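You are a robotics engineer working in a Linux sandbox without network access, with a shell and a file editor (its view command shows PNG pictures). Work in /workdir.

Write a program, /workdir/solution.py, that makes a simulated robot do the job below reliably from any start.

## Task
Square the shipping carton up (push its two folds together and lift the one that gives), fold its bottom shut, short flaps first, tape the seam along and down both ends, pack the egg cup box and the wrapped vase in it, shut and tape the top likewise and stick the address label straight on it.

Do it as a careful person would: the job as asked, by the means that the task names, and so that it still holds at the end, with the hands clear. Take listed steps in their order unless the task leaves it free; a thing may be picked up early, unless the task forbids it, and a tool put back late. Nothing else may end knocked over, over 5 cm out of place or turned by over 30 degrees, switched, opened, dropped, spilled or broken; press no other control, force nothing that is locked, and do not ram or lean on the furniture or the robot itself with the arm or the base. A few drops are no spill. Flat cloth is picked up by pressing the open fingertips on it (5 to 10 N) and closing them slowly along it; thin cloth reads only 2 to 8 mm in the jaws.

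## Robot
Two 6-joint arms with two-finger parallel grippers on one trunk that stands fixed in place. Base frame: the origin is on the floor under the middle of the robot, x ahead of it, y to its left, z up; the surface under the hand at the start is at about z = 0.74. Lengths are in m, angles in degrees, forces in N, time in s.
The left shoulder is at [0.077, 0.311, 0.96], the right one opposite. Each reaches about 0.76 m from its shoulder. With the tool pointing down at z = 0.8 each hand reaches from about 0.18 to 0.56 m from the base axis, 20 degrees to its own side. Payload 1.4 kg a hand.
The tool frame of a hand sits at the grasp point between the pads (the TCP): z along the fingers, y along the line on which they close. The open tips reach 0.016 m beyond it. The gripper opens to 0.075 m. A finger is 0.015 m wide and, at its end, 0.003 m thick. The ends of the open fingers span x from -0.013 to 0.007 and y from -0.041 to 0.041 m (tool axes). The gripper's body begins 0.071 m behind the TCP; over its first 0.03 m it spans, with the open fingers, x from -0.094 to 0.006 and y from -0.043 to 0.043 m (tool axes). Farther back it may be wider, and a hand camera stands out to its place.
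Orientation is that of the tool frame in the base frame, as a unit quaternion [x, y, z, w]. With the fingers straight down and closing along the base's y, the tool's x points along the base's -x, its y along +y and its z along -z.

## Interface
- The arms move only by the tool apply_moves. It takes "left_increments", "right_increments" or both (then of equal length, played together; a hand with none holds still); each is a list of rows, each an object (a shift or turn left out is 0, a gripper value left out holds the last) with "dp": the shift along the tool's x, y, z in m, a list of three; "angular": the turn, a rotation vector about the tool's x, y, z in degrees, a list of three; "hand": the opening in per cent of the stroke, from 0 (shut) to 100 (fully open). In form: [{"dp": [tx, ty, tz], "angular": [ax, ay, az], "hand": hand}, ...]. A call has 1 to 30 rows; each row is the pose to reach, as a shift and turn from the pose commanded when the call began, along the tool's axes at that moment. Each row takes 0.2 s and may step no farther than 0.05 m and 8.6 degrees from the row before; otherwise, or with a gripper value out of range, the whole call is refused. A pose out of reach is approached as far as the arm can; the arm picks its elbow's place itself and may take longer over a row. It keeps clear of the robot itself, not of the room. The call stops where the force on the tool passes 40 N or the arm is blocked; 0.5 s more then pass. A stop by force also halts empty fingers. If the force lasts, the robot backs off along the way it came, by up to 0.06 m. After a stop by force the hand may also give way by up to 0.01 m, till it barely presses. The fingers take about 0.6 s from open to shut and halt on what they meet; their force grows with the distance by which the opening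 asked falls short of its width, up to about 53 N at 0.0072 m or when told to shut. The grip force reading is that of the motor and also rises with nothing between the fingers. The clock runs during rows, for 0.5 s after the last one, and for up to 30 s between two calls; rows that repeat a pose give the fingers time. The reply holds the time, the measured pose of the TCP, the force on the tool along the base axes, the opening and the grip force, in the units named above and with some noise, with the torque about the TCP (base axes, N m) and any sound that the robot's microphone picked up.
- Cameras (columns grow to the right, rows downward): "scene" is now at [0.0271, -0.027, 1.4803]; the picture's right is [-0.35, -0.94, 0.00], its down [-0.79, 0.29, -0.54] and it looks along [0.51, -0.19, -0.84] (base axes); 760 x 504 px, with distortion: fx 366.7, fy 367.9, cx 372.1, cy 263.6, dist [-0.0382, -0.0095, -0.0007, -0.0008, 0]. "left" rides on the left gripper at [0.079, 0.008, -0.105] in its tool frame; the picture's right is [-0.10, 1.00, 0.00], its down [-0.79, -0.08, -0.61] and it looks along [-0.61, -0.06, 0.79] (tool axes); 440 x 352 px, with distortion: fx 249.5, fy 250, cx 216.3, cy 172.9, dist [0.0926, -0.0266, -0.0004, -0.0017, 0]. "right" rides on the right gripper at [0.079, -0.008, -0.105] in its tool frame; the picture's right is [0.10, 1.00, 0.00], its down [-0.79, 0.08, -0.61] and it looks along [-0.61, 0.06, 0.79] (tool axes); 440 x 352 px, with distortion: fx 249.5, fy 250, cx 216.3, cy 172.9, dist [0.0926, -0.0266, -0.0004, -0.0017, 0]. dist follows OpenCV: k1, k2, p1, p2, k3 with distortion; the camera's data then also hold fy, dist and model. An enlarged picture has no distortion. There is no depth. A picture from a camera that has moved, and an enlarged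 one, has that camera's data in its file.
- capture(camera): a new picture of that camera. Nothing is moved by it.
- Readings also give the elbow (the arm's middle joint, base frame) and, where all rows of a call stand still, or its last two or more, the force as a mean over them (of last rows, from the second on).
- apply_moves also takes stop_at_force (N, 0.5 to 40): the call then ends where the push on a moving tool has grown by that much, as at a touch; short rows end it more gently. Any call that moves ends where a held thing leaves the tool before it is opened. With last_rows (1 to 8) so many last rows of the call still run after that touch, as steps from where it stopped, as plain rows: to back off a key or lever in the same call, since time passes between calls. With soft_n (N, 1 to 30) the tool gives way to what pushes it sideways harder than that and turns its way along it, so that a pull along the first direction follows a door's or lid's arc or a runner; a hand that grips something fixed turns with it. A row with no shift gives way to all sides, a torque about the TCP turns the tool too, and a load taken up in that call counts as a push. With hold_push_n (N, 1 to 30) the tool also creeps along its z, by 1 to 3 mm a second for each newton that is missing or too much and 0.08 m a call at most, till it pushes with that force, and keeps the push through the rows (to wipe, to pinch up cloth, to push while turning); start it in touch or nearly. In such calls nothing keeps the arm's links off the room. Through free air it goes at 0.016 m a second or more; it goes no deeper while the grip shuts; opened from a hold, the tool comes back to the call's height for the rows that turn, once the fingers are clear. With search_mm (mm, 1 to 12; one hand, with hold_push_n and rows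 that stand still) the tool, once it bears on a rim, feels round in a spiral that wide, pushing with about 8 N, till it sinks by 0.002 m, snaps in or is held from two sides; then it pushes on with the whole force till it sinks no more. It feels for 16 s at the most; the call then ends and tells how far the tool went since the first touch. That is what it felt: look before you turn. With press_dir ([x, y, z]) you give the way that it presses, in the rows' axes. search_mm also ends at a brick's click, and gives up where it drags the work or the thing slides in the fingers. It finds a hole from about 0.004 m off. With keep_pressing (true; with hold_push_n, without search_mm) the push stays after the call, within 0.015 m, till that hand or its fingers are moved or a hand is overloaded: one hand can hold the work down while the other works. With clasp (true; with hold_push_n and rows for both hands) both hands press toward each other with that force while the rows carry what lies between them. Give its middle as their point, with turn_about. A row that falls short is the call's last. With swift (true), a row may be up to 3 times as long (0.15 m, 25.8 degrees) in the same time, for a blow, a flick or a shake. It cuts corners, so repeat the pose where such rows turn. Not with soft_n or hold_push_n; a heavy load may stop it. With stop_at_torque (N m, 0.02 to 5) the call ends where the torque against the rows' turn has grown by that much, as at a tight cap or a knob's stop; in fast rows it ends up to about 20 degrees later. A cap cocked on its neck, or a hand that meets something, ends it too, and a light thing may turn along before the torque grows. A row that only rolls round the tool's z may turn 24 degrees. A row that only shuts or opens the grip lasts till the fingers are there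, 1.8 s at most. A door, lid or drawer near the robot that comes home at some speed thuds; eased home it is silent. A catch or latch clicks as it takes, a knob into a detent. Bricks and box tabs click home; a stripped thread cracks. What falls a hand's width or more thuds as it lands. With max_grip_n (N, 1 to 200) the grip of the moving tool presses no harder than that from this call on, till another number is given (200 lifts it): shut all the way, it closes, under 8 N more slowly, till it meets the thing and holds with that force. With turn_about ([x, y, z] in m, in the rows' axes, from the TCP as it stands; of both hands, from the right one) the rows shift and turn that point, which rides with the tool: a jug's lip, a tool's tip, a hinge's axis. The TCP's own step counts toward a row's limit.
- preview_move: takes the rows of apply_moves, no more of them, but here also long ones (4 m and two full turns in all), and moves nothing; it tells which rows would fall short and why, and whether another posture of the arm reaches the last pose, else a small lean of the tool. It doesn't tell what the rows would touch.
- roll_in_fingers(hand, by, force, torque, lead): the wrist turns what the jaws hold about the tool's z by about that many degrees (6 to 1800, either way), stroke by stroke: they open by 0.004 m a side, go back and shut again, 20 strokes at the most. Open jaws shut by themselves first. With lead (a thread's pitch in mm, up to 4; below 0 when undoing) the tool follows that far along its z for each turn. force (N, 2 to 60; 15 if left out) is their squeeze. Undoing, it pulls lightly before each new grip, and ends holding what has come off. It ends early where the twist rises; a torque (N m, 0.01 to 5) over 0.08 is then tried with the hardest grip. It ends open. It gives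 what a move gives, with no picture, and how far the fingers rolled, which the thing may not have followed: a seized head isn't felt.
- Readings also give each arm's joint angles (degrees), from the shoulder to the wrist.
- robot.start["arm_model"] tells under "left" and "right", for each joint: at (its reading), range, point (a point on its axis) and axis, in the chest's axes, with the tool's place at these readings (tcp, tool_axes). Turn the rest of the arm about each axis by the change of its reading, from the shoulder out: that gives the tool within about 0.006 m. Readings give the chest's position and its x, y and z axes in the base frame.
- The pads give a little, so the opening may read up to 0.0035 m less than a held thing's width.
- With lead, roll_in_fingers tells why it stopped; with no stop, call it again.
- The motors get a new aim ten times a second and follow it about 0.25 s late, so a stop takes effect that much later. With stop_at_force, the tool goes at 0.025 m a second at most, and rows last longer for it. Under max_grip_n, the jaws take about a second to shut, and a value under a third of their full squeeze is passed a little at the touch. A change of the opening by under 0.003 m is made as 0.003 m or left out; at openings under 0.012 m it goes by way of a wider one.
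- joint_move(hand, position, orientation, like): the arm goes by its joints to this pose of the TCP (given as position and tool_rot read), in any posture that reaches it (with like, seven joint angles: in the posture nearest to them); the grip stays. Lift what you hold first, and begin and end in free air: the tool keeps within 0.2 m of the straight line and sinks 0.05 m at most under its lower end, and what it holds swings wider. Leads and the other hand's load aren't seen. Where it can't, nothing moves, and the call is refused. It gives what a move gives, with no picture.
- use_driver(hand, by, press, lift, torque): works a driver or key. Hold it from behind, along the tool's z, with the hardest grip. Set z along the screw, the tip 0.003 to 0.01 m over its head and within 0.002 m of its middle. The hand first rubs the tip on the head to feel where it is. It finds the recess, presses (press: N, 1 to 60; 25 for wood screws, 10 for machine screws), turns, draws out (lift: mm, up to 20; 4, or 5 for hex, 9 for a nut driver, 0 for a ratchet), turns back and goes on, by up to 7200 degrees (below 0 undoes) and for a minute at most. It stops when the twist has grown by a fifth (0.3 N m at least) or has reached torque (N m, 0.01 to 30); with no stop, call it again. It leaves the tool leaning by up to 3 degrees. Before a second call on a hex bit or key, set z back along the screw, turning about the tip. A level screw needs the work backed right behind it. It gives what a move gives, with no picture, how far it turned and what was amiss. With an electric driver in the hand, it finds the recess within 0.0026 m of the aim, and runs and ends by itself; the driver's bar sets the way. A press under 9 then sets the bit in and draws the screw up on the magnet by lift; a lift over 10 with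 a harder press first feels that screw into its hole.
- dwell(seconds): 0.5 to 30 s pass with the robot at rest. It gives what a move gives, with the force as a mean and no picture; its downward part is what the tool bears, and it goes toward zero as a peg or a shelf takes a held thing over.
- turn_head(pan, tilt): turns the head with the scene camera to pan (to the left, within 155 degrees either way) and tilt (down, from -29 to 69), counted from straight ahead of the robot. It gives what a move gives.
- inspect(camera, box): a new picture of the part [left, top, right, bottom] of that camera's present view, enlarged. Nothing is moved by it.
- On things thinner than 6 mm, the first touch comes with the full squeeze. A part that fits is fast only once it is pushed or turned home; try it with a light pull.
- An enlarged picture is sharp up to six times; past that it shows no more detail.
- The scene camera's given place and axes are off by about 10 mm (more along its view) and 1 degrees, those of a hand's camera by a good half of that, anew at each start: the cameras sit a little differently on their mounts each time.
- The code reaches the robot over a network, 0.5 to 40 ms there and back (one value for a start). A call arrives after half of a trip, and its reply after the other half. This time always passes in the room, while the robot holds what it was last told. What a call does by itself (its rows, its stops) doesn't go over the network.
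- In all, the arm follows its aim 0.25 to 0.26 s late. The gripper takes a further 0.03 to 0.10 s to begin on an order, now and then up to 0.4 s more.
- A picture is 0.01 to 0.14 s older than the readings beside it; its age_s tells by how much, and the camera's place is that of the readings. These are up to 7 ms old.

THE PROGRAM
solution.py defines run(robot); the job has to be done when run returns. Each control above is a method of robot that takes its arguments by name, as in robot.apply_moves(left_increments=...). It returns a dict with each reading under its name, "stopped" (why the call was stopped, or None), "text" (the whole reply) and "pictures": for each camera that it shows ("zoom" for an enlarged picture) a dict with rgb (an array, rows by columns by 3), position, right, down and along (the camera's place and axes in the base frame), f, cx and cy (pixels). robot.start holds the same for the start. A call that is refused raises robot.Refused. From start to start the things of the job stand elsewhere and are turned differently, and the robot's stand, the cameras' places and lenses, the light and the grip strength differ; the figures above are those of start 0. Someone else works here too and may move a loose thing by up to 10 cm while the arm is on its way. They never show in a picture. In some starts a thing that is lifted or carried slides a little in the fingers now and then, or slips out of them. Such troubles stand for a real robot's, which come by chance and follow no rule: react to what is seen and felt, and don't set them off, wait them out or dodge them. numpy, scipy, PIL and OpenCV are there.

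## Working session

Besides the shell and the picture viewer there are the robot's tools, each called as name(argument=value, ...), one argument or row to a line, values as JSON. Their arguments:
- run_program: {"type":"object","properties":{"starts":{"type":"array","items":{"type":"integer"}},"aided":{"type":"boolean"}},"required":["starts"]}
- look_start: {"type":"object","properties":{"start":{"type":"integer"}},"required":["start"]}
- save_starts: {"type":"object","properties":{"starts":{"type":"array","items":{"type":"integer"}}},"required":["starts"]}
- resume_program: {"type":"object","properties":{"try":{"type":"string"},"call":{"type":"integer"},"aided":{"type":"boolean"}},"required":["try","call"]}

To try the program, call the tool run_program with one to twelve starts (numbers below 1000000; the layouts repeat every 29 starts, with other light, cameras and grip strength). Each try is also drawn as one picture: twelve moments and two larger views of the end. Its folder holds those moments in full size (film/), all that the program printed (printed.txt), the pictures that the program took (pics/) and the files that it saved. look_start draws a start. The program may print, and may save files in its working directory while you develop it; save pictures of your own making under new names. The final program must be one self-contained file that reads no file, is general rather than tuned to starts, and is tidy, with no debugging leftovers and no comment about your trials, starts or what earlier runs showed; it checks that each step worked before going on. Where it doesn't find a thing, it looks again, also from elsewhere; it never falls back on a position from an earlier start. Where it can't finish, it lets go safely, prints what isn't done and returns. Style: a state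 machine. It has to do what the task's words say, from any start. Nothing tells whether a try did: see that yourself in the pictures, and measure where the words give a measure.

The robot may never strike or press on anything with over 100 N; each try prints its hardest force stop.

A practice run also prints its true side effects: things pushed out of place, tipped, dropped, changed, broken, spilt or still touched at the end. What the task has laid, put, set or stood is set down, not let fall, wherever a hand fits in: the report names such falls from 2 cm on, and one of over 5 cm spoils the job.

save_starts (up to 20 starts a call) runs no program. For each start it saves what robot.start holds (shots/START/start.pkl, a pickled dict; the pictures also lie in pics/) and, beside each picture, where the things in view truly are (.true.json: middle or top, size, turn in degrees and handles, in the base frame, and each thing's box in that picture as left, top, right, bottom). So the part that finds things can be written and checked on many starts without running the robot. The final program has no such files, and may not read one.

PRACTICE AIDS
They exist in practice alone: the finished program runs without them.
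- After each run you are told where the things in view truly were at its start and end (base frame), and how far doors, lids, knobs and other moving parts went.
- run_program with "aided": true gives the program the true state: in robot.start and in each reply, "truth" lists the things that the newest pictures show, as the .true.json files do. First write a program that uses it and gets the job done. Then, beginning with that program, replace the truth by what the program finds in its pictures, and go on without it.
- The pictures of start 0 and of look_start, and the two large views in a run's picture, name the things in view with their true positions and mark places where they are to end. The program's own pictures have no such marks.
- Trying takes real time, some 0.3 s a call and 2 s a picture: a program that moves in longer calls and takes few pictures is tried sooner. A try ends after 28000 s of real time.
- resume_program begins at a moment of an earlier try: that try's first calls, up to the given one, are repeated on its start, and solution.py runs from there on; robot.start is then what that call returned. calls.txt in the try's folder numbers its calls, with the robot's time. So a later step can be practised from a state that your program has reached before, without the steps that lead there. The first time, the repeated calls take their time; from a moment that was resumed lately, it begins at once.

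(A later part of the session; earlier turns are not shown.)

```bash
cd /workdir; cat dev/build.sh; wc -l dev/src/*.py; cat dev/cfg.json; cat dev/exp.py
```

```text
#!/bin/bash
cd /workdir; cat dev/src/[0-9]*.py > dev/prog.py
   97 dev/src/10_geometry.py
  187 dev/src/20_arm.py
  196 dev/src/30_rig.py
  164 dev/src/40_vision.py
  149 dev/src/45_things.py
  308 dev/src/48_eyes.py
  166 dev/src/50_wares.py
  175 dev/src/55_square.py
  119 dev/src/60_flaps.py
  199 dev/src/70_tape.py
   77 dev/src/80_label.py
  210 dev/src/90_job.py
 2047 total
{"snap":{},"script":"x_pop.py"}
"dev driver: checkpoints, trace, snapshots"
import sys, time, glob, traceback, json
import prog
from prog import *
from harness import *
CFG=json.load(open('/workdir/dev/cfg.json'))
def short(T):
    o=[]; g=lambda n:T.get('shipping carton '+n)
    for n,t in sorted(T.items()):
        if 'now' in t and ('left wall' in n or 'flap' in n and abs(t['now'])>4): o.append(''.join(w[0] for w in n.split()[2:4])+'=%d'%t['now'])
    t=T.get('shipping carton')
    if t: o.append('front %s %d/%d'%(np.round(t['centre'],3).tolist(),t['yaw'],t['tilt']))
    return ' '.join(o)
def true_box(T):
    l,r=(np.array(T[f'shipping carton {s} wall']['centre']) for s in('left','right')); return (l+r)/2,yaw_of(r-l)
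def run(robot):
    px=Proxy(robot); job=None; tr=open('trace.txt','w',buffering=1); T=px.truth
    if robot.start.get('time_s',0)>0:
        key=(robot.start['time_s'],list(robot.start['left_position']))
        for f in sorted(glob.glob('/workdir/runs/*/ck*.state'),reverse=True):
            if f.endswith('_%.1f.state'%key[0]):
                k,n,t,j=pickle.load(open(f,'rb'))
                if np.allclose(k[1],key[1],atol=1e-3): job=j; px.n=n; T.update(t); job.rig.robot=px; print('resumed',f[14:]); break
        assert job
    else: job=Job(px)
    rig,eyes=job.rig,job.eyes
    def snap(name,P=None,size=0.6):
        if P is None: P=np.array([0.43,0.04,0.85])
        if eyes.pan is None: return
        old=px.last; Eyes.look(eyes,P,size); cv2.imwrite(f's{px.n:03d}_{name}.png',px.last['pictures']['zoom']['rgb'][:,:,::-1])
    move=Rig.move
    def traced(self,*legs,**k):
        fr=[f for f in traceback.extract_stack()[:-1] if f.filename.endswith(('prog.py','<string>'))]; fr=[f for f in fr if f.filename=='<string>' or f.lineno>Path.row.__code__.co_firstlineno+20] or fr
        try: move(self,*legs,**k)
        finally:
            f=fr[-1]; s=f'{px.n} {f.name}:{f.lineno}'
            for a in rig.arms:
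                gs=[leg[a] for leg in legs if a in leg]
                if gs:
                    at=gs[-1].at; s+=f" | {a.name[0]} {np.round(a.at(at),3).tolist()} d{np.round(-a.lag(at)*1000).astype(int).tolist()} r{angle_between(a.axes,a.wanted[1]):.0f} F{np.round(px.last.get(a.name+'_ft_force',0)).astype(int).tolist()} w{a.width*1000:.1f}"
            s=s.replace(', ',',')
            if f.name in CFG['snap']:
                c=CFG['snap'][f.name]; a=[a for a in rig.arms if any(a in leg for leg in legs)][-1]
                snap(f'{f.name[:8]}{f.lineno}',a.position if c[0]=='hand' else np.array(c[0]),c[1]); s+=' :: '+short(T)+''.join(f" {n[:5]} {np.round(T[n]['centre'],3).tolist()} {T[n]['yaw']:.0f}/{T[n]['tilt']}" for n in c[2:] if n in T)
            print(s,file=tr)
    Rig.move=traced
    def watch(name,show):
        f=getattr(Eyes,name)
        def g(self,*a,**k):
            r=f(self,*a,**k)
            try: s=show(r) if r is not None else None
            except KeyError: s=''
            print(px.n,name,r is not None and hasattr(r,'point') and (np.round(r.point[:2],3).tolist(),round(r.yaw)),s,file=tr); return r
        setattr(Eyes,name,g)
    def err(n,p,yaw,per=360): t=T[n]; return f"err {((p-t['centre'])[:2]*1000).round().tolist()} {wrap(yaw-t['yaw'],per):.1f}"
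    for n in('find_flat','find_tube'): watch(n,lambda r:f'angle {r.angle:.0f} '+err('shipping carton',r.at(0.1),r.yaw)+' '+short(T))
    for n in('find_item','item_under'): watch(n,lambda r:r.ware.name+' '+err(r.ware.name,r.point,r.yaw,180))
    watch('find_label',lambda r:err('address label',r.point,r.yaw-90)); watch('find_gun',lambda r:err('red tape gun',r.at(0.035,0.009),r.yaw+180))
    watch('find_box',lambda r:f'skew {r.skew:.0f} flaps {np.round(r.flaps).tolist()} '+(f"err {((r.point-true_box(T)[0])[:2]*1000).round().tolist()} {wrap(r.yaw-true_box(T)[1],180):.1f} "+short(T) if T else ''))
    if CFG.get('script'):
        env=dict(globals(),**locals())
        try: exec(open('/workdir/dev/'+CFG['script']).read(),env)
        except Exception: print(''.join(traceback.format_exc().splitlines(True)[-7:]))
        return
    t0=time.time(); line=''
    try:
      while job.state is not State.DONE and job.tries()<CFG.get('visits',Job.VISITS):
        name=job.state.name+('' if job.bottom_up else '2')
        if name==CFG.get('stop') and line: break
        if line or not px.n:
          if px.n:
            rig.wait(0.5); rig.robot=None
            pickle.dump(((px.last['time_s'],list(px.last['left_position'])),px.n,T,job),open(f"ck{px.n:03d}_{name}_{px.last['time_s']:.1f}.state",'wb')); rig.robot=px
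        print('==',name,px.n,file=tr); line+=f' {name}@{px.n}'
        job.step()
        if CFG.get('film'): snap(name,None,0.7)
    finally:
        print(line,'->',job.state.name,px.n,f'{time.time()-t0:.0f}s',short(T))
        if CFG.get("away",0): px.turn_head(pan=150,tilt=-20); px.capture(camera='scene')
```

```bash
cd /workdir/dev/src; cat 00*.py 10_geometry.py 20_arm.py 30_rig.py
```

```text
"""Square up, tape, pack and label a shipping carton with two arms.

The file holds, in this order: geometry, a model of the soft arms, the layer that moves them,
vision (shapes fitted to colour outlines), the handling skills and the state machine of the job.
Lengths are in metres, angles in degrees, forces in newtons, all in the robot's base frame.
"""
import collections
import enum
import itertools

import cv2
import numpy as np
from scipy.optimize import least_squares, minimize
from scipy.spatial.transform import Rotation

X, Y, Z = np.eye(3)
TABLE = 0.74


class Trouble(Exception):
    """A step did not go as planned."""


# ------------------------------------------------------------------------------------ geometry

def sin(angle):
    return np.sin(np.radians(angle))


def cos(angle):
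    return np.cos(np.radians(angle))


def atan2(y, x):
    return np.degrees(np.arctan2(y, x))


def wrap(angle, period=360):
    return (angle + period / 2) % period - period / 2


def norm(vector):
    return float(np.linalg.norm(vector))


def unit(vector):
    return np.asarray(vector, float) / norm(vector)


def heading(yaw):
    """The level unit vector at this yaw."""
    return np.array([cos(yaw), sin(yaw), 0.0])


def yaw_of(vector):
    return atan2(vector[1], vector[0])


def at_height(point, z):
    return np.array([point[0], point[1], z])


def rot(axis, angle):
    x, y, z = unit(axis)
    cross = np.array([[0, -z, y], [z, 0, -x], [-y, x, 0]])
    return np.eye(3) + sin(angle) * cross + (1 - cos(angle)) * cross @ cross


def rotvec(matrix):
    return Rotation.from_matrix(matrix).as_rotvec(degrees=True)


def turned(vector):
    return Rotation.from_rotvec(vector, degrees=True).as_matrix()


def angle_between(first, second):
    return norm(rotvec(first @ second.T))


def frame(z, x=None, y=None):
    """Axes with this z, and with x or y as near as can be to the one given."""
    z = unit(z)
    if x is None:
        x = np.cross(y, z)
    x = unit(x - z * (z @ x))
    return np.column_stack([x, np.cross(z, x), z])


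FORWARD = frame(X, x=-Z)


def aim(yaw, pitch, roll=0):
    """Tool axes pointing along yaw and down by pitch; without roll the jaws are level."""
    return rot(Z, yaw) @ rot(Y, pitch) @ rot(X, roll) @ FORWARD


# ---------------------------------------------------------------------------------------- arms

TCP = np.zeros(3)
TIP = np.array([0, 0, 0.016])
OPEN = 0.075


class Arm:
    """Kinematics and give of one arm, and what it was last told.

    Joints: base yaw, shoulder, elbow, wrist pitch, wrist yaw, roll.  They are springs with
    friction, so the pose sent leads the pose wanted by the deflection that the wanted push, the
    load and the friction need, plus a bias learnt from the readings.
    """

    UPPER, FORE, FORE_OFFSET, WRIST, TOOL, TOOL_OFFSET, SHOULDER = (
        0.264, 0.245, 0.06, 0.074, 0.1664, 0.044, 0.02)
    STIFFNESS = np.radians([80, 80, 80, 10, 10, 10.0])
    FRICTION = np.array([0.2, 1.0, 0.7, 0.8, 0.75, 0.75])

    def __init__(self, name):
        self.name = name
        self.side = 1 if name == "left" else -1
        self.base = self.read_base = np.array([0.06, 0.3 * self.side, 0.96])
        self.offsets = np.zeros(6)
        inward, outward = 69, 140
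        self.low = np.array([-(inward if self.side > 0 else outward), -88, 21, -88, -88, -118.0])
        self.high = np.array([outward if self.side > 0 else inward, 118, 175, 88, 88, 118.0])
        self.weight, self.weight_at = 0.0, TCP

    def read(self, reply):
        j, side = reply[f"{self.name}_joint angles"], self.side
        self.reading = (np.array(reply[f"{self.name}_position"]),
                        np.array([-side * j[0], j[1], j[3], j[4], side * (j[5] - 90), -side * j[6]]))
        self.joints = self.reading[1] + self.offsets
        self.position, self.axes = self.true_pose(self.reading)
        self.width = reply[f"{self.name}_width"]

    def read_pose(self, q):
        """The tool's pose as the robot reckons it from these joint readings."""
        position, axes = self.pose_at(q)
        return position - self.base + self.read_base, axes

    def true_pose(self, reading):
        position, q = reading
        true_position, axes = self.pose_at(q + self.offsets)
        return position + true_position - self.read_pose(q)[0], axes

    def calibrate(self, offsets, error):
        """Set how far the joints are off their readings, and the TCP when it points down."""
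        q = np.array([-8 * self.side, 30, 85, 65, 0, 0])
        self.offsets = offsets
        self.base = self.read_base + error + self.pose_at(q)[0] - self.pose_at(q + offsets)[0]

    def stay(self):
        """Want the pose that the tool has, and no push."""
        self.wanted = self.pose_at(self.joints)
        self.wrench, self.drag, self.bias = np.zeros((3, 6))
        self.joints_before, self.leaves_from, self.short_move = self.joints, None, False

    def restart(self):
        """At the start and after a stop, the robot holds the pose that it measures."""
        self.sent = self.reading[1]
        self.stay()

    def relax(self):
        """Forget the bias that was learnt in touch with something."""
        self.bias = np.zeros(6)

    def at(self, point):
        """Where a point of the tool is."""
        return self.position + self.axes @ point

    def aimed(self, point=TCP):
        """Where a point of the tool is wanted."""
        return self.wanted[0] + self.wanted[1] @ point

    def lag(self, point=TCP):
        return self.aimed(point) - self.at(point)

    def chain(self, q):
        """The tool's pose, a point on each joint's axis, and these axes."""
        axes = rot(Z, q[0])
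        across, shoulder = axes[:, 1], self.base + self.SHOULDER * axes[:, 0]
        axes = axes @ rot(Y, q[1])
        elbow = shoulder + self.UPPER * axes[:, 2]
        axes = axes @ rot(Y, q[2] - 90)
        wrist = elbow + axes @ [self.FORE, 0, self.FORE_OFFSET]
        axes = axes @ rot(Y, q[3])
        hand, up = wrist + self.WRIST * axes[:, 0], axes[:, 2]
        axes = axes @ rot(Z, q[4]) @ rot(X, q[5])
        pose = hand + axes @ [self.TOOL, 0, -self.TOOL_OFFSET], axes @ FORWARD
        return (pose, np.array([self.base, shoulder, elbow, wrist, hand, hand]),
                np.array([Z, across, across, across, up, axes[:, 0]]))

    def pose_at(self, q):
        return self.chain(q)[0]

    def solve(self, position, axes):
        """The joint angles of a tool pose, or None beyond the arm's length."""
        hand = position - self.TOOL * axes[:, 2] - self.TOOL_OFFSET * axes[:, 0] - self.base
        base_yaw = yaw_of(hand)
        _, y, z = (rot(Z, -base_yaw) @ axes).T
        wrist_yaw = atan2(z[1], np.hypot(z[0], z[2]))
        pitch = wrap(atan2(-z[2], z[0]) - 60) + 60
        y = rot(Z, -wrist_yaw) @ rot(Y, -pitch) @ y
        out = norm(hand[:2]) - self.SHOULDER - self.WRIST * cos(pitch)
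        up = hand[2] + self.WRIST * sin(pitch)
        fore = np.hypot(self.FORE, self.FORE_OFFSET)
        bend = (out ** 2 + up ** 2 - self.UPPER ** 2 - fore ** 2) / (2 * self.UPPER * fore)
        if abs(bend) > 1:
            return None
        bend = np.degrees(np.arccos(bend))
        shoulder = atan2(out, up) - atan2(fore * sin(bend), self.UPPER + fore * cos(bend))
        elbow = bend + atan2(self.FORE_OFFSET, self.FORE)
        return np.array([base_yaw, shoulder, elbow, pitch + 90 - shoulder - elbow, wrist_yaw,
                         atan2(y[2], y[1])])

    def joints_for(self, position, axes):
        q = self.solve(position, axes)
        if q is None:
            raise Trouble(f"the {self.name} hand cannot reach {np.round(position, 2)}")
        return q

    def room(self, point, axes, at=TCP):
        """How far the nearest joint is from its limit with this tool point there."""
        q = self.solve(point - axes @ at, axes)
        if q is None:
            return -90
        q = q - self.offsets
        return min((q - self.low).min(), (self.high - q).min(), q[2] - 26)

    def first_in_reach(self, goals, room=5):
        for goal in goals:
            if self.room(goal.point, goal.axes, goal.at) >= room:
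                return goal
        raise Trouble(f"the {self.name} hand cannot reach {np.round(goal.point, 2)}")

    def torques(self, q, wrench):
        (position, _), points, axes = self.chain(q)
        return np.cross(axes, position - points) @ wrench[:3] + axes @ wrench[3:]

    def deflection(self, q, wrench):
        """How far the joints give under the load and under this push of the tool."""
        lift = self.weight * Z
        load = np.r_[lift, np.cross(self.pose_at(q)[1] @ self.weight_at, lift)]
        return self.torques(q, wrench + load) / self.STIFFNESS

    def learn(self, bearing=False, gain=0.8):
        """Split what the joints trail into friction and bias.

        While the tool is bearing on something, nothing is learnt along its push.
        """
        q = self.joints
        lag = self.sent + self.offsets - q - self.deflection(q, self.wrench)
        step = q - self.joints_before
        if not self.short_move:
            step = np.where(np.abs(self.drag) > 0.99, self.drag, 0)
        moving = gain * (lag - self.FRICTION * np.sign(step) - self.bias)
        stuck = np.clip(self.bias, lag - self.FRICTION, lag + self.FRICTION) - self.bias
        change = np.where(np.abs(step) > 0.3, moving, stuck)
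        if bearing and self.wrench.any():
            torques = self.torques(q, self.wrench)
            give = torques / self.STIFFNESS
            along = give * (torques @ change) / (torques @ give)
            change, lag = change - along, lag - along
        self.bias = self.bias + change
        self.drag = np.clip((lag - self.bias) / self.FRICTION, -1, 1)
        self.joints_before, self.leaves_from, self.short_move = q, q, True

    def links(self):
        """The light-coloured links as (end, end, radius)."""
        _, (_, shoulder, elbow, wrist, hand, _), _ = self.chain(self.joints)
        return [(shoulder, elbow, 0.07), (elbow, wrist, 0.075), (wrist, hand, 0.05)]


class Goal:
    """Where a point of the tool goes, the tool's axes and opening there, and its push.

    Whatever is None stays as it is.
    """

    def __init__(self, point=None, axes=None, width=None, push=(0, 0, 0), at=TCP):
        self.point, self.axes, self.width, self.at = point, axes, width, np.asarray(at, float)
        self.push = None if push is None else np.asarray(push, float)


# -------------------------------------------------------------------------------------- motion

class Rig:
    """Moves both arms along legs; a leg is a dict that gives some arms a Goal each."""

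    ROW_TIME, ROWS, ROW_SHIFT, ROW_TURN, ROW_FORCE = 0.2, 30, 0.046, 8, 4
    ASTRAY = 0.075

    def __init__(self, robot):
        self.robot = robot
        self.left, self.right = self.arms = Arm("left"), Arm("right")
        self.sounds = ""
        for arm in self.arms:
            arm.read(robot.start)
            arm.restart()

    def call(self, name, **arguments):
        try:
            reply = getattr(self.robot, name)(**arguments)
        except self.robot.Refused as refusal:
            raise Trouble(f"{name} was refused: {refusal}") from refusal
        if "left_position" in reply:
            for arm in self.arms:
                arm.read(reply)
        self.sounds += "".join(line for line in reply.get("text", "").splitlines() if "heard" in line)
        return reply

    def heard(self, sound):
        """Whether this sound came since the last time of asking."""
        sounds, self.sounds = self.sounds, ""
        return sound in sounds

    def wait(self, seconds):
        self.call("dwell", seconds=seconds)

    def move(self, *legs, speed=0.15, turn=35, by_joints=False, **options):
        """Play the legs one after the other, in straight lines or by the joints."""
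        arms = [arm for arm in self.arms if any(arm in leg for leg in legs)]
        rows = {arm: [] for arm in arms}
        plan = {arm: (arm.wanted, arm.wrench) for arm in arms}
        for leg in legs:
            paths = {arm: Path(arm, *plan[arm], leg.get(arm, Goal(push=None)), by_joints)
                     for arm in arms}
            count = max(path.rows_needed(speed, turn) for path in paths.values())
            for arm, path in paths.items():
                rows[arm] += [path.row(i / count) for i in range(1, count + 1)]
                plan[arm] = path.end, path.wrenches[1]
        commands = {arm: self._lead(arm, rows[arm]) for arm in arms}
        for arm in arms:
            arm.wanted, arm.wrench = plan[arm]
        self._send(self._spread(commands), options)
        for arm in arms:
            if norm(arm.lag()) > self.ASTRAY:
                raise Trouble(f"the {arm.name} hand is held off its way")

    @staticmethod
    def _lead(arm, rows):
        """The joint angles to send so that the soft joints come to those wanted."""
        last = arm.joints_for(*arm.wanted) if arm.leaves_from is None else arm.leaves_from
        arm.leaves_from, commands = None, []
        for q, wrench, width in rows:
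            arm.drag, last = np.clip(arm.drag + (q - last) / 0.4, -1, 1), q
            led = q + arm.deflection(q, wrench) + arm.FRICTION * arm.drag + arm.bias
            commands.append((np.clip(led - arm.offsets, arm.low + 1, arm.high - 1), width))
        return commands

    def _spread(self, commands):
        """The commands with more rows put in where a step is too long."""
        last = {arm: arm.sent for arm in commands}
        spread = {arm: [] for arm in commands}
        for row in zip(*commands.values()):
            parts = 1
            for arm, (q, _) in zip(commands, row):
                start, end = arm.pose_at(last[arm]), arm.pose_at(q)
                parts = max(parts, int(np.ceil(max(norm(end[0] - start[0]) / self.ROW_SHIFT,
                                                   angle_between(start[1], end[1]) / self.ROW_TURN))))
            for arm, (q, width) in zip(commands, row):
                spread[arm] += [(part, width) for part in np.linspace(last[arm], q, parts + 1)[1:]]
                last[arm] = q
        return spread

    def _send(self, commands, options):
        total = len(next(iter(commands.values())))
        for first in range(0, total, self.ROWS):
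            increments = {}
            for arm, rows in commands.items():
                position, axes = arm.read_pose(arm.sent)
                increments[f"{arm.name}_increments"] = steps = []
                for q, width in rows[first:first + self.ROWS]:
                    pose = arm.read_pose(q)
                    steps.append({"dp": (axes.T @ (pose[0] - position)).tolist(),
                                  "angular": rotvec(axes.T @ pose[1]).tolist()})
                    if width is not None:
                        steps[-1]["hand"] = float(np.clip(100 * width / OPEN, 0, 100))
                arm.joints_before, arm.short_move = arm.joints, total - first <= 6
            stopped = self.call("apply_moves", **increments, **options)["stopped"]
            for arm, rows in commands.items():
                arm.sent = rows[first:first + self.ROWS][-1][0]
                if stopped:
                    arm.restart()
            if stopped:
                raise Trouble(f"the move was stopped: {stopped}")

    def go(self, arm, *goal, speed=0.15, turn=35, **more):
        """Move one arm in a straight line."""
        self.move({arm: Goal(*goal, **more)}, speed=speed, turn=turn)

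    def fly(self, *legs):
        """Move briskly through free air, by the joints."""
        self.move(*legs, speed=0.22, turn=40, by_joints=True)

    def jaws(self, arm, width, force=200):
        self.move({arm: Goal(width=width, push=None)}, max_grip_n=force)

    def settle(self, *arms, within=0.003):
        """Take up what the arms are still off their goals."""
        for _ in range(3):
            off = [arm for arm in arms
                   if norm(arm.lag()) > within or angle_between(arm.wanted[1], arm.axes) > 1.5]
            if not off:
                return
            for arm in off:
                arm.learn()
            self.move({arm: Goal(push=None) for arm in off})

    def track(self, *legs, tries=1, within=0.005, bearing=False, **pace):
        """Play the legs one call each, learning from each call what the joints trail."""
        for leg in legs:
            for _ in range(tries):
                for arm in leg:
                    arm.learn(bearing)
                self.move(leg, **pace)
                if all(norm(arm.lag(goal.at)) < within for arm, goal in leg.items()):
                    break

    def relax(self):
        for arm in self.arms:
            arm.relax()

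    def rest(self, *arms):
        """Bring these hands (or both) up beside the work."""
        self.relax()
        self.fly({arm: Goal([0.33, 0.36 * arm.side, 1.0], aim(-10 * arm.side, 55))
                  for arm in arms or self.arms})

    def aside(self, *arms):
        """Swing these hands (or both) out of the head's view."""
        self.fly({arm: Goal([0.21, 0.56 * arm.side, 1.0], aim(60 * arm.side, 55))
                  for arm in arms or self.arms})

    def withdraw(self, *arms):
        """Stop pushing, back these hands off from wherever they are and rest them."""
        for arm in arms:
            arm.stay()
        for back, up in ((0.0, 0.0), (0.03, 0.01), (0.02, 0.08), (0.02, 0.08)):
            for arm in arms:
                point = arm.aimed() - back * arm.wanted[1][:, 2] + up * Z
                if point[2] < 1.08 and arm.room(point, arm.wanted[1]) > 0:
                    self.go(arm, point, speed=0.08)
        self.rest(*arms)


class Path:
    """One arm's part of a leg."""

    def __init__(self, arm, start, wrench, goal, by_joints):
        self.arm, self.start, self.goal, self.by_joints = arm, start, goal, by_joints
        axes = start[1] if goal.axes is None else goal.axes
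        begin = start[0] + start[1] @ goal.at
        self.points = begin, begin if goal.point is None else np.asarray(goal.point, float)
        self.end = self.points[1] - axes @ goal.at, axes
        self.joints = arm.joints_for(*start), arm.joints_for(*self.end)
        self.turn = rotvec(axes @ start[1].T)
        self.wrenches = wrench, (wrench if goal.push is None
                                 else np.r_[goal.push, np.cross(axes @ goal.at, goal.push)])

    def rows_needed(self, speed, turn):
        shift = max(norm(self.end[0] - self.start[0]), norm(self.points[1] - self.points[0]))
        angle = max(norm(self.turn), self.by_joints * np.abs(self.joints[1] - self.joints[0]).max())
        force = np.abs(self.wrenches[1] - self.wrenches[0])[:3].max()
        rows = max(shift / speed / Rig.ROW_TIME, angle / turn / Rig.ROW_TIME, force / Rig.ROW_FORCE)
        return max(1, int(np.ceil(rows - 1e-6)))

    def row(self, part):
        """Joint angles, wrench and opening this far along."""
        def between(ends):
            return ends[0] + (ends[1] - ends[0]) * part

        if self.by_joints:
            q = between(self.joints)
        else:
            axes = turned(self.turn * part) @ self.start[1]
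            q = self.arm.joints_for(between(self.points) - axes @ self.goal.at, axes)
        return q, between(self.wrenches), self.goal.width

cat: '00*.py': No such file or directory
```

```bash
cd /workdir/dev/src; cat 40_vision.py 45_things.py
```

```text
# -------------------------------------------------------------------------------------- vision

Colour = collections.namedtuple("Colour", "hue hue_range saturation value")
BROWN = Colour(34, 13, 0.25, 0.1)
PINK = Colour(352, 14, 0.2, 0.5)
MINT = Colour(112, 42, 0.055, 0.6)
RED = Colour(0, 16, 0.4, 0.3)

Fit = collections.namedtuple("Fit", "values fill spill")
Blob = collections.namedtuple("Blob", "centre yaw length width")


def ramp(values):
    return np.clip(values, -1, 1).astype(np.float32)


def disc(radius):
    return cv2.getStructuringElement(cv2.MORPH_ELLIPSE, (2 * int(radius) + 1,) * 2)


def table_grey(rgb):
    """The colour of the bare table in a picture that mostly shows it."""
    pixels = cv2.blur(rgb, (5, 5)).reshape(-1, 3).astype(float)
    high, low = pixels.max(1), pixels.min(1)
    return np.median(pixels[(high - low < 0.2 * high) & (high > 75) & (high < 215)], axis=0)


class Picture:
    """An undistorted picture with the place of its camera, in colours relative to the table's."""

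    def __init__(self, shot, grey, arm=None):
        self.shape, self.arm, self.reading = shot["rgb"].shape[:2], arm, arm and arm.reading
        self.lens = np.array([[shot["f"], 0, shot["cx"]], [0, shot["f"], shot["cy"]], [0, 0, 1]])
        self.given = shot["position"], np.column_stack([shot[name] for name in ("right", "down", "along")])
        self.place(np.zeros(6))
        smooth = cv2.GaussianBlur((shot["rgb"] / grey).astype(np.float32), (0, 0), 0.9)
        self.hue, self.saturation, self.value = cv2.split(cv2.cvtColor(smooth, cv2.COLOR_RGB2HSV))
        self.hidden = np.zeros(self.shape, bool)
        if arm:
            self.hidden = cv2.dilate(((self.black() > 0) & (self.value < 0.45)).astype(np.uint8), disc(2)) > 0

    def place(self, mount):
        """Correct the camera's given pose by its arm's errors and by a shift and turn on its mount."""
        position, axes = self.given
        if self.arm:
            true_position, true_axes = self.arm.true_pose(self.reading)
            turn = true_axes @ self.arm.read_pose(self.reading[1])[1].T
            position, axes = true_position + turn @ (position - self.reading[0]), turn @ axes
        self.position = position + axes @ mount[:3]
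        self.matrix = self.lens @ (axes @ turned(mount[3:])).T

    def project(self, points):
        pixels = (np.asarray(points) - self.position) @ self.matrix.T
        return pixels[..., :2] / np.maximum(pixels[..., 2:], 0.02)

    def on_plane(self, pixels, z):
        rays = np.insert(np.asarray(pixels, float), 2, 1, axis=-1) @ np.linalg.inv(self.matrix).T
        return self.position + rays * (z - self.position[2]) / np.minimum(rays[..., 2:], -1e-3)

    def scale(self, point):
        """Pixels per metre at this point."""
        return self.lens[0, 0] / max((point - self.position) @ self.matrix[2], 0.02)

    def sample(self, image, points):
        pixels = self.project(points).astype(np.float32).reshape(1, -1, 2)
        values = cv2.remap(image, pixels, None, cv2.INTER_LINEAR)
        return values.reshape(np.shape(points)[:-1])

    def outline(self, parts):
        """The mask of a shape made of convex parts, each given by its corners."""
        mask = np.zeros(self.shape, np.uint8)
        for part in parts:
            corners = np.clip(self.project(part) * 16, -2e5, 2e5).round().astype(np.int32)
            cv2.fillConvexPoly(mask, cv2.convexHull(corners), 1, shift=4)
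        return mask

    def hide(self, links):
        """Mark what these rods (end, end, radius) stand before."""
        mask = np.zeros(self.shape, np.uint8)
        for start, end, radius in links:
            for point in np.linspace(start, end, 12):
                if (point - self.position) @ self.matrix[2] > 0.1:
                    cv2.circle(mask, self.project(point).astype(int), int(radius * self.scale(point)), 1, -1)
        self.hidden |= mask > 0

    def borrow(self, matrix, mask):
        """A mask from another picture taken at the same place, as it lies in this one."""
        mapping = self.matrix @ np.linalg.inv(matrix)
        return cv2.warpPerspective(mask.astype(np.uint8), mapping, self.shape[::-1]) > 0

    def coloured(self, colour):
        """From 1 where the colour surely is to -1 where it surely is not; 0 where unseen."""
        off = np.abs(wrap(self.hue - colour.hue))
        score = ramp(np.minimum.reduce([3 - 3 * off / colour.hue_range,
                                        2 * self.saturation / colour.saturation - 2,
                                        5 * self.value / colour.value - 5]))
        score[self.black() > 0] = -0.3
        score[self.hidden] = 0
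        return score

    def black(self):
        return ramp(np.minimum((0.62 - self.value) / 0.1, (0.12 - self.saturation * self.value) / 0.04))

    def white(self):
        score = ramp(np.minimum((self.value - 1.24) / 0.1, (0.2 - self.saturation) / 0.08))
        score[self.hidden] = 0
        return score

    def blobs(self, mask, z):
        """The patches of a mask as rectangles on the level z."""
        outlines, _ = cv2.findContours(mask.astype(np.uint8), cv2.RETR_EXTERNAL, cv2.CHAIN_APPROX_NONE)
        for outline in (outline for outline in outlines if len(outline) > 20):
            points = self.on_plane(outline[:, 0], z)[:, :2].astype(np.float32)
            centre, sides, yaw = cv2.minAreaRect(points)
            yield Blob(at_height(centre, z), yaw + 90 * (sides[1] > sides[0]), max(sides), min(sides))

    def fit(self, score, shape, start, spread, prior=20):
        """The values for which shape(*values) best covers the score map.

        A value that is one spread from its start costs as much as `prior` square millimetres
        of mismatch.  Also tells how well the shape is filled and how much colour lies round it.
        """
        start, spread = np.asarray(start, float), np.asarray(spread, float)
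        scale = self.scale(np.vstack(shape(*start)).mean(0)) / 1000

        def cost(steps):
            covered = self.outline(shape(*(start + steps * spread)))
            return prior * steps @ steps - np.vdot(score, covered.astype(np.float32)) / scale ** 2

        steps = np.zeros(len(start))
        for size in (1.0, -0.4, 0.15):
            simplex = steps + size * np.vstack([np.zeros(len(start)), np.eye(len(start))])
            steps = minimize(cost, steps, method="Nelder-Mead", options={
                "initial_simplex": simplex, "xatol": 0.02, "fatol": 3, "maxfev": 70 * len(start)}).x
        values = start + steps * spread
        inside = self.outline(shape(*values))
        around = cv2.dilate(inside, disc(12 * scale + 2)) > cv2.dilate(inside, disc(3 * scale + 1))
        seen = score != 0
        return Fit(values, *((score[part] > 0).sum() / max((seen & part).sum(), 0.3 * part.sum(), 1)
                             for part in (inside > 0, around)))


def finger_offset(picture, arm):
    """By how many pixels the shut fingertips lie off their read place, or None if not seen."""
    def wedge(margin):
        return [[arm.at([x, y, z]) for z, xs, half in ((0.016 + margin, (-0.0035, 0.003), 0.003),
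                                                       (-0.006, (-0.019, 0.004), 0.008))
                 for x in (xs[0] - margin, xs[1] + margin) for y in (-half - margin, half + margin)]]

    finger, surround = picture.outline(wedge(0)), picture.outline(wedge(0.005))
    behind = picture.outline([[arm.at([x, y, z]) for x in (-0.03, 0.012) for y in (-0.015, 0.015)
                               for z in (-0.006, -0.02)]])
    rim = surround * (1 - finger) * (1 - behind)
    left, top, width, height = cv2.boundingRect(surround)
    if not rim.any():
        return None
    pattern = (finger / finger.sum() - rim / rim.sum())[top:top + height, left:left + width]
    match = cv2.matchTemplate(picture.black(), pattern.astype(np.float32), cv2.TM_CCORR)
    near = cv2.circle(np.zeros(match.shape, np.uint8), (left, top),
                      int((0.02 if picture.arm else 0.05) * picture.scale(arm.at(TIP))), 1, -1)
    _, best, _, place = cv2.minMaxLoc(match, near)
    return np.subtract(place, (left, top)) if best > 1.3 else None


# ------------------------------------------------------------------------ the things of the job

LONG, SHORT, HEIGHT, FLAP, CARD = 0.2, 0.14, 0.106, 0.07, 0.0037


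def cuboid(centre, axes, size, chamfer=0.0):
    signs = np.array(list(itertools.product((-1, 1), repeat=3)))
    halves = np.asarray(size) / 2 - chamfer * (1 - np.eye(3))
    return centre + np.vstack([signs * half for half in halves]) @ axes.T


class Placed:
    """Something on the table: a point of it, its yaw and its level axes ex and ey."""

    def __init__(self, x, y, yaw):
        self.point, self.yaw = np.array([x, y, TABLE]), yaw
        self.ex, self.ey = heading(yaw), heading(yaw + 90)

    def at(self, along=0.0, across=0.0, up=0.0):
        return self.point + along * self.ex + across * self.ey + up * Z

    def toward(self, other, part):
        """The place this part of the way to another one."""
        point = self.point + part * (other.point - self.point)
        return Placed(*point[:2], self.yaw + part * wrap(other.yaw - self.yaw))

    def near(self, other, shift, turn):
        return norm(other.point - self.point) < shift and abs(wrap(other.yaw - self.yaw)) < turn


class Tube(Placed):
    """The carton lying on its front wall, flat or opened by `angle`.

    Its point is the middle of the fold that stays on the table; ex runs over the front wall to
    the other fold and the bottom flaps lie toward -ey.
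    """

    def __init__(self, x, y, yaw, angle=2):
        super().__init__(x, y, yaw)
        self.angle = angle
        self.centre = self.at((LONG + SHORT * cos(angle)) / 2)

    def shape(self):
        side = cos(self.angle) * self.ex + sin(self.angle) * Z
        fold, walls, flaps = self.at(up=CARD), [], []
        for way, length in ((self.ex, LONG), (side, SHORT), (-self.ex, LONG), (-side, SHORT)):
            outer = fold + CARD * np.cross(self.ey, way)
            for part, more, half in ((walls, 0.002, HEIGHT / 2), (flaps, -0.002, HEIGHT / 2 + FLAP)):
                part += [outer + along * way + across * self.ey
                         for along in (-more, length + more) for across in (-half, half)]
            fold = fold + length * way
        return [walls, flaps]


class Box(Placed):
    """The standing carton, with its long walls along ex and its front wall toward -ey.

    `high` is the height of the upper hinges.  The upper flaps (short at -ex and +ex, long at -ey
    and +ey) are folded in by `flaps`, and the short walls are out of square by `skew`.
    """

    ON_FLAPS, ON_BOTTOM = 0.179, 0.110

    def __init__(self, x, y, yaw, high, skew=0.0, flaps=(0, 0, 0, 0)):
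        super().__init__(x, y, yaw)
        self.high, self.skew, self.flaps = high, skew, tuple(flaps)

    def changed(self, place=None, flaps=None):
        place = place or self
        return Box(*place.point[:2], place.yaw, self.high, self.skew, flaps or self.flaps)

    def shape(self):
        along, across = (LONG / 2 + 0.002) * self.ex, (SHORT / 2 + 0.002) * heading(self.yaw + 90 + self.skew)
        parts = [[self.at(up=up) + a * along + b * across
                  for up in (0, self.high) for a in (-1, 1) for b in (-1, 1)]]
        hinges = ((-along, across), (along, across), (-across, along), (across, along))
        for (out, half), angle in zip(hinges, self.flaps):
            way = cos(angle) * Z - sin(angle) * unit(out)
            parts.append([self.at(up=self.high) + out + end * 0.97 * half + r * way
                          for end in (-1, 1) for r in (0, FLAP)])
        return parts


Ware = collections.namedtuple("Ware", "name colour size chamfer")
EGG_BOX = Ware("egg cup box", PINK, (0.1, 0.054, 0.046), 0.0)
VASE = Ware("wrapped vase", MINT, (0.125, 0.046, 0.044), 0.007)


class Item(Placed):
    """One of the wares, lying with its length along ex."""

    def __init__(self, ware, x, y, yaw, floor=0.0):
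        super().__init__(x, y, yaw)
        self.ware, self.centre = ware, self.at(up=floor + ware.size[2] / 2)

    def shape(self):
        return [cuboid(self.centre, rot(Z, self.yaw), self.ware.size, self.ware.chamfer)]


class Label(Placed):
    """The address label, its red band toward ex; it bends in three strips."""

    LENGTH, WIDTH, STRIP, ON_FEEDER = 0.114, 0.076, 0.038, 0.075

    def __init__(self, x, y, yaw, high=ON_FEEDER):
        super().__init__(x, y, yaw)
        self.centre = self.at(up=high)

    def shape(self):
        return [cuboid(self.centre, rot(Z, self.yaw), (self.LENGTH, self.WIDTH, 0))]

    def feeder_corners(self):
        return cuboid(self.at(0.026), rot(Z, self.yaw), (0.118, 0.12, 0))


class Gun(Placed):
    """The tape gun lying on its side; its point is under the roll and its handle runs along ex."""

    MIDDLE = 0.029
    ROLLER = np.array([-0.106, 0.061, 0])
    HUB = np.array([0.038 * heading(a) + 0.025 * Z for a in range(0, 360, 20)])
    HANDLE = cuboid(np.array([0.129, 0.026, 0]), np.eye(3), (0.118, 0.02, 0.032), 0.002)

    @classmethod
    def red_parts(cls, origin, axes):
        return [origin + part @ axes.T for part in (cls.HUB, cls.HANDLE)]

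    def __init__(self, x, y, yaw):
        super().__init__(x, y, yaw)
        self.centre = self.at(0.035, 0.009)

    def shape(self):
        return self.red_parts(self.at(up=self.MIDDLE), rot(Z, self.yaw))


class HeldGun:
    """The tape gun in the tool's axes: how far out its roll is, how deep it sits, how it has swung."""

    OUT = 0.084

    def __init__(self, out=OUT, deep=0.0, swing=0.0):
        self.values, self.swing = (out, deep, swing), rot(Y, swing)
        self.origin, self.axes = deep * Z + self.swing @ (out, -0.024, 0), self.swing @ np.diag([-1, 1, -1])
        self.roller = self.origin + self.axes @ Gun.ROLLER

    def shape(self, arm):
        return Gun.red_parts(arm.at(self.origin), arm.axes @ self.axes)
```

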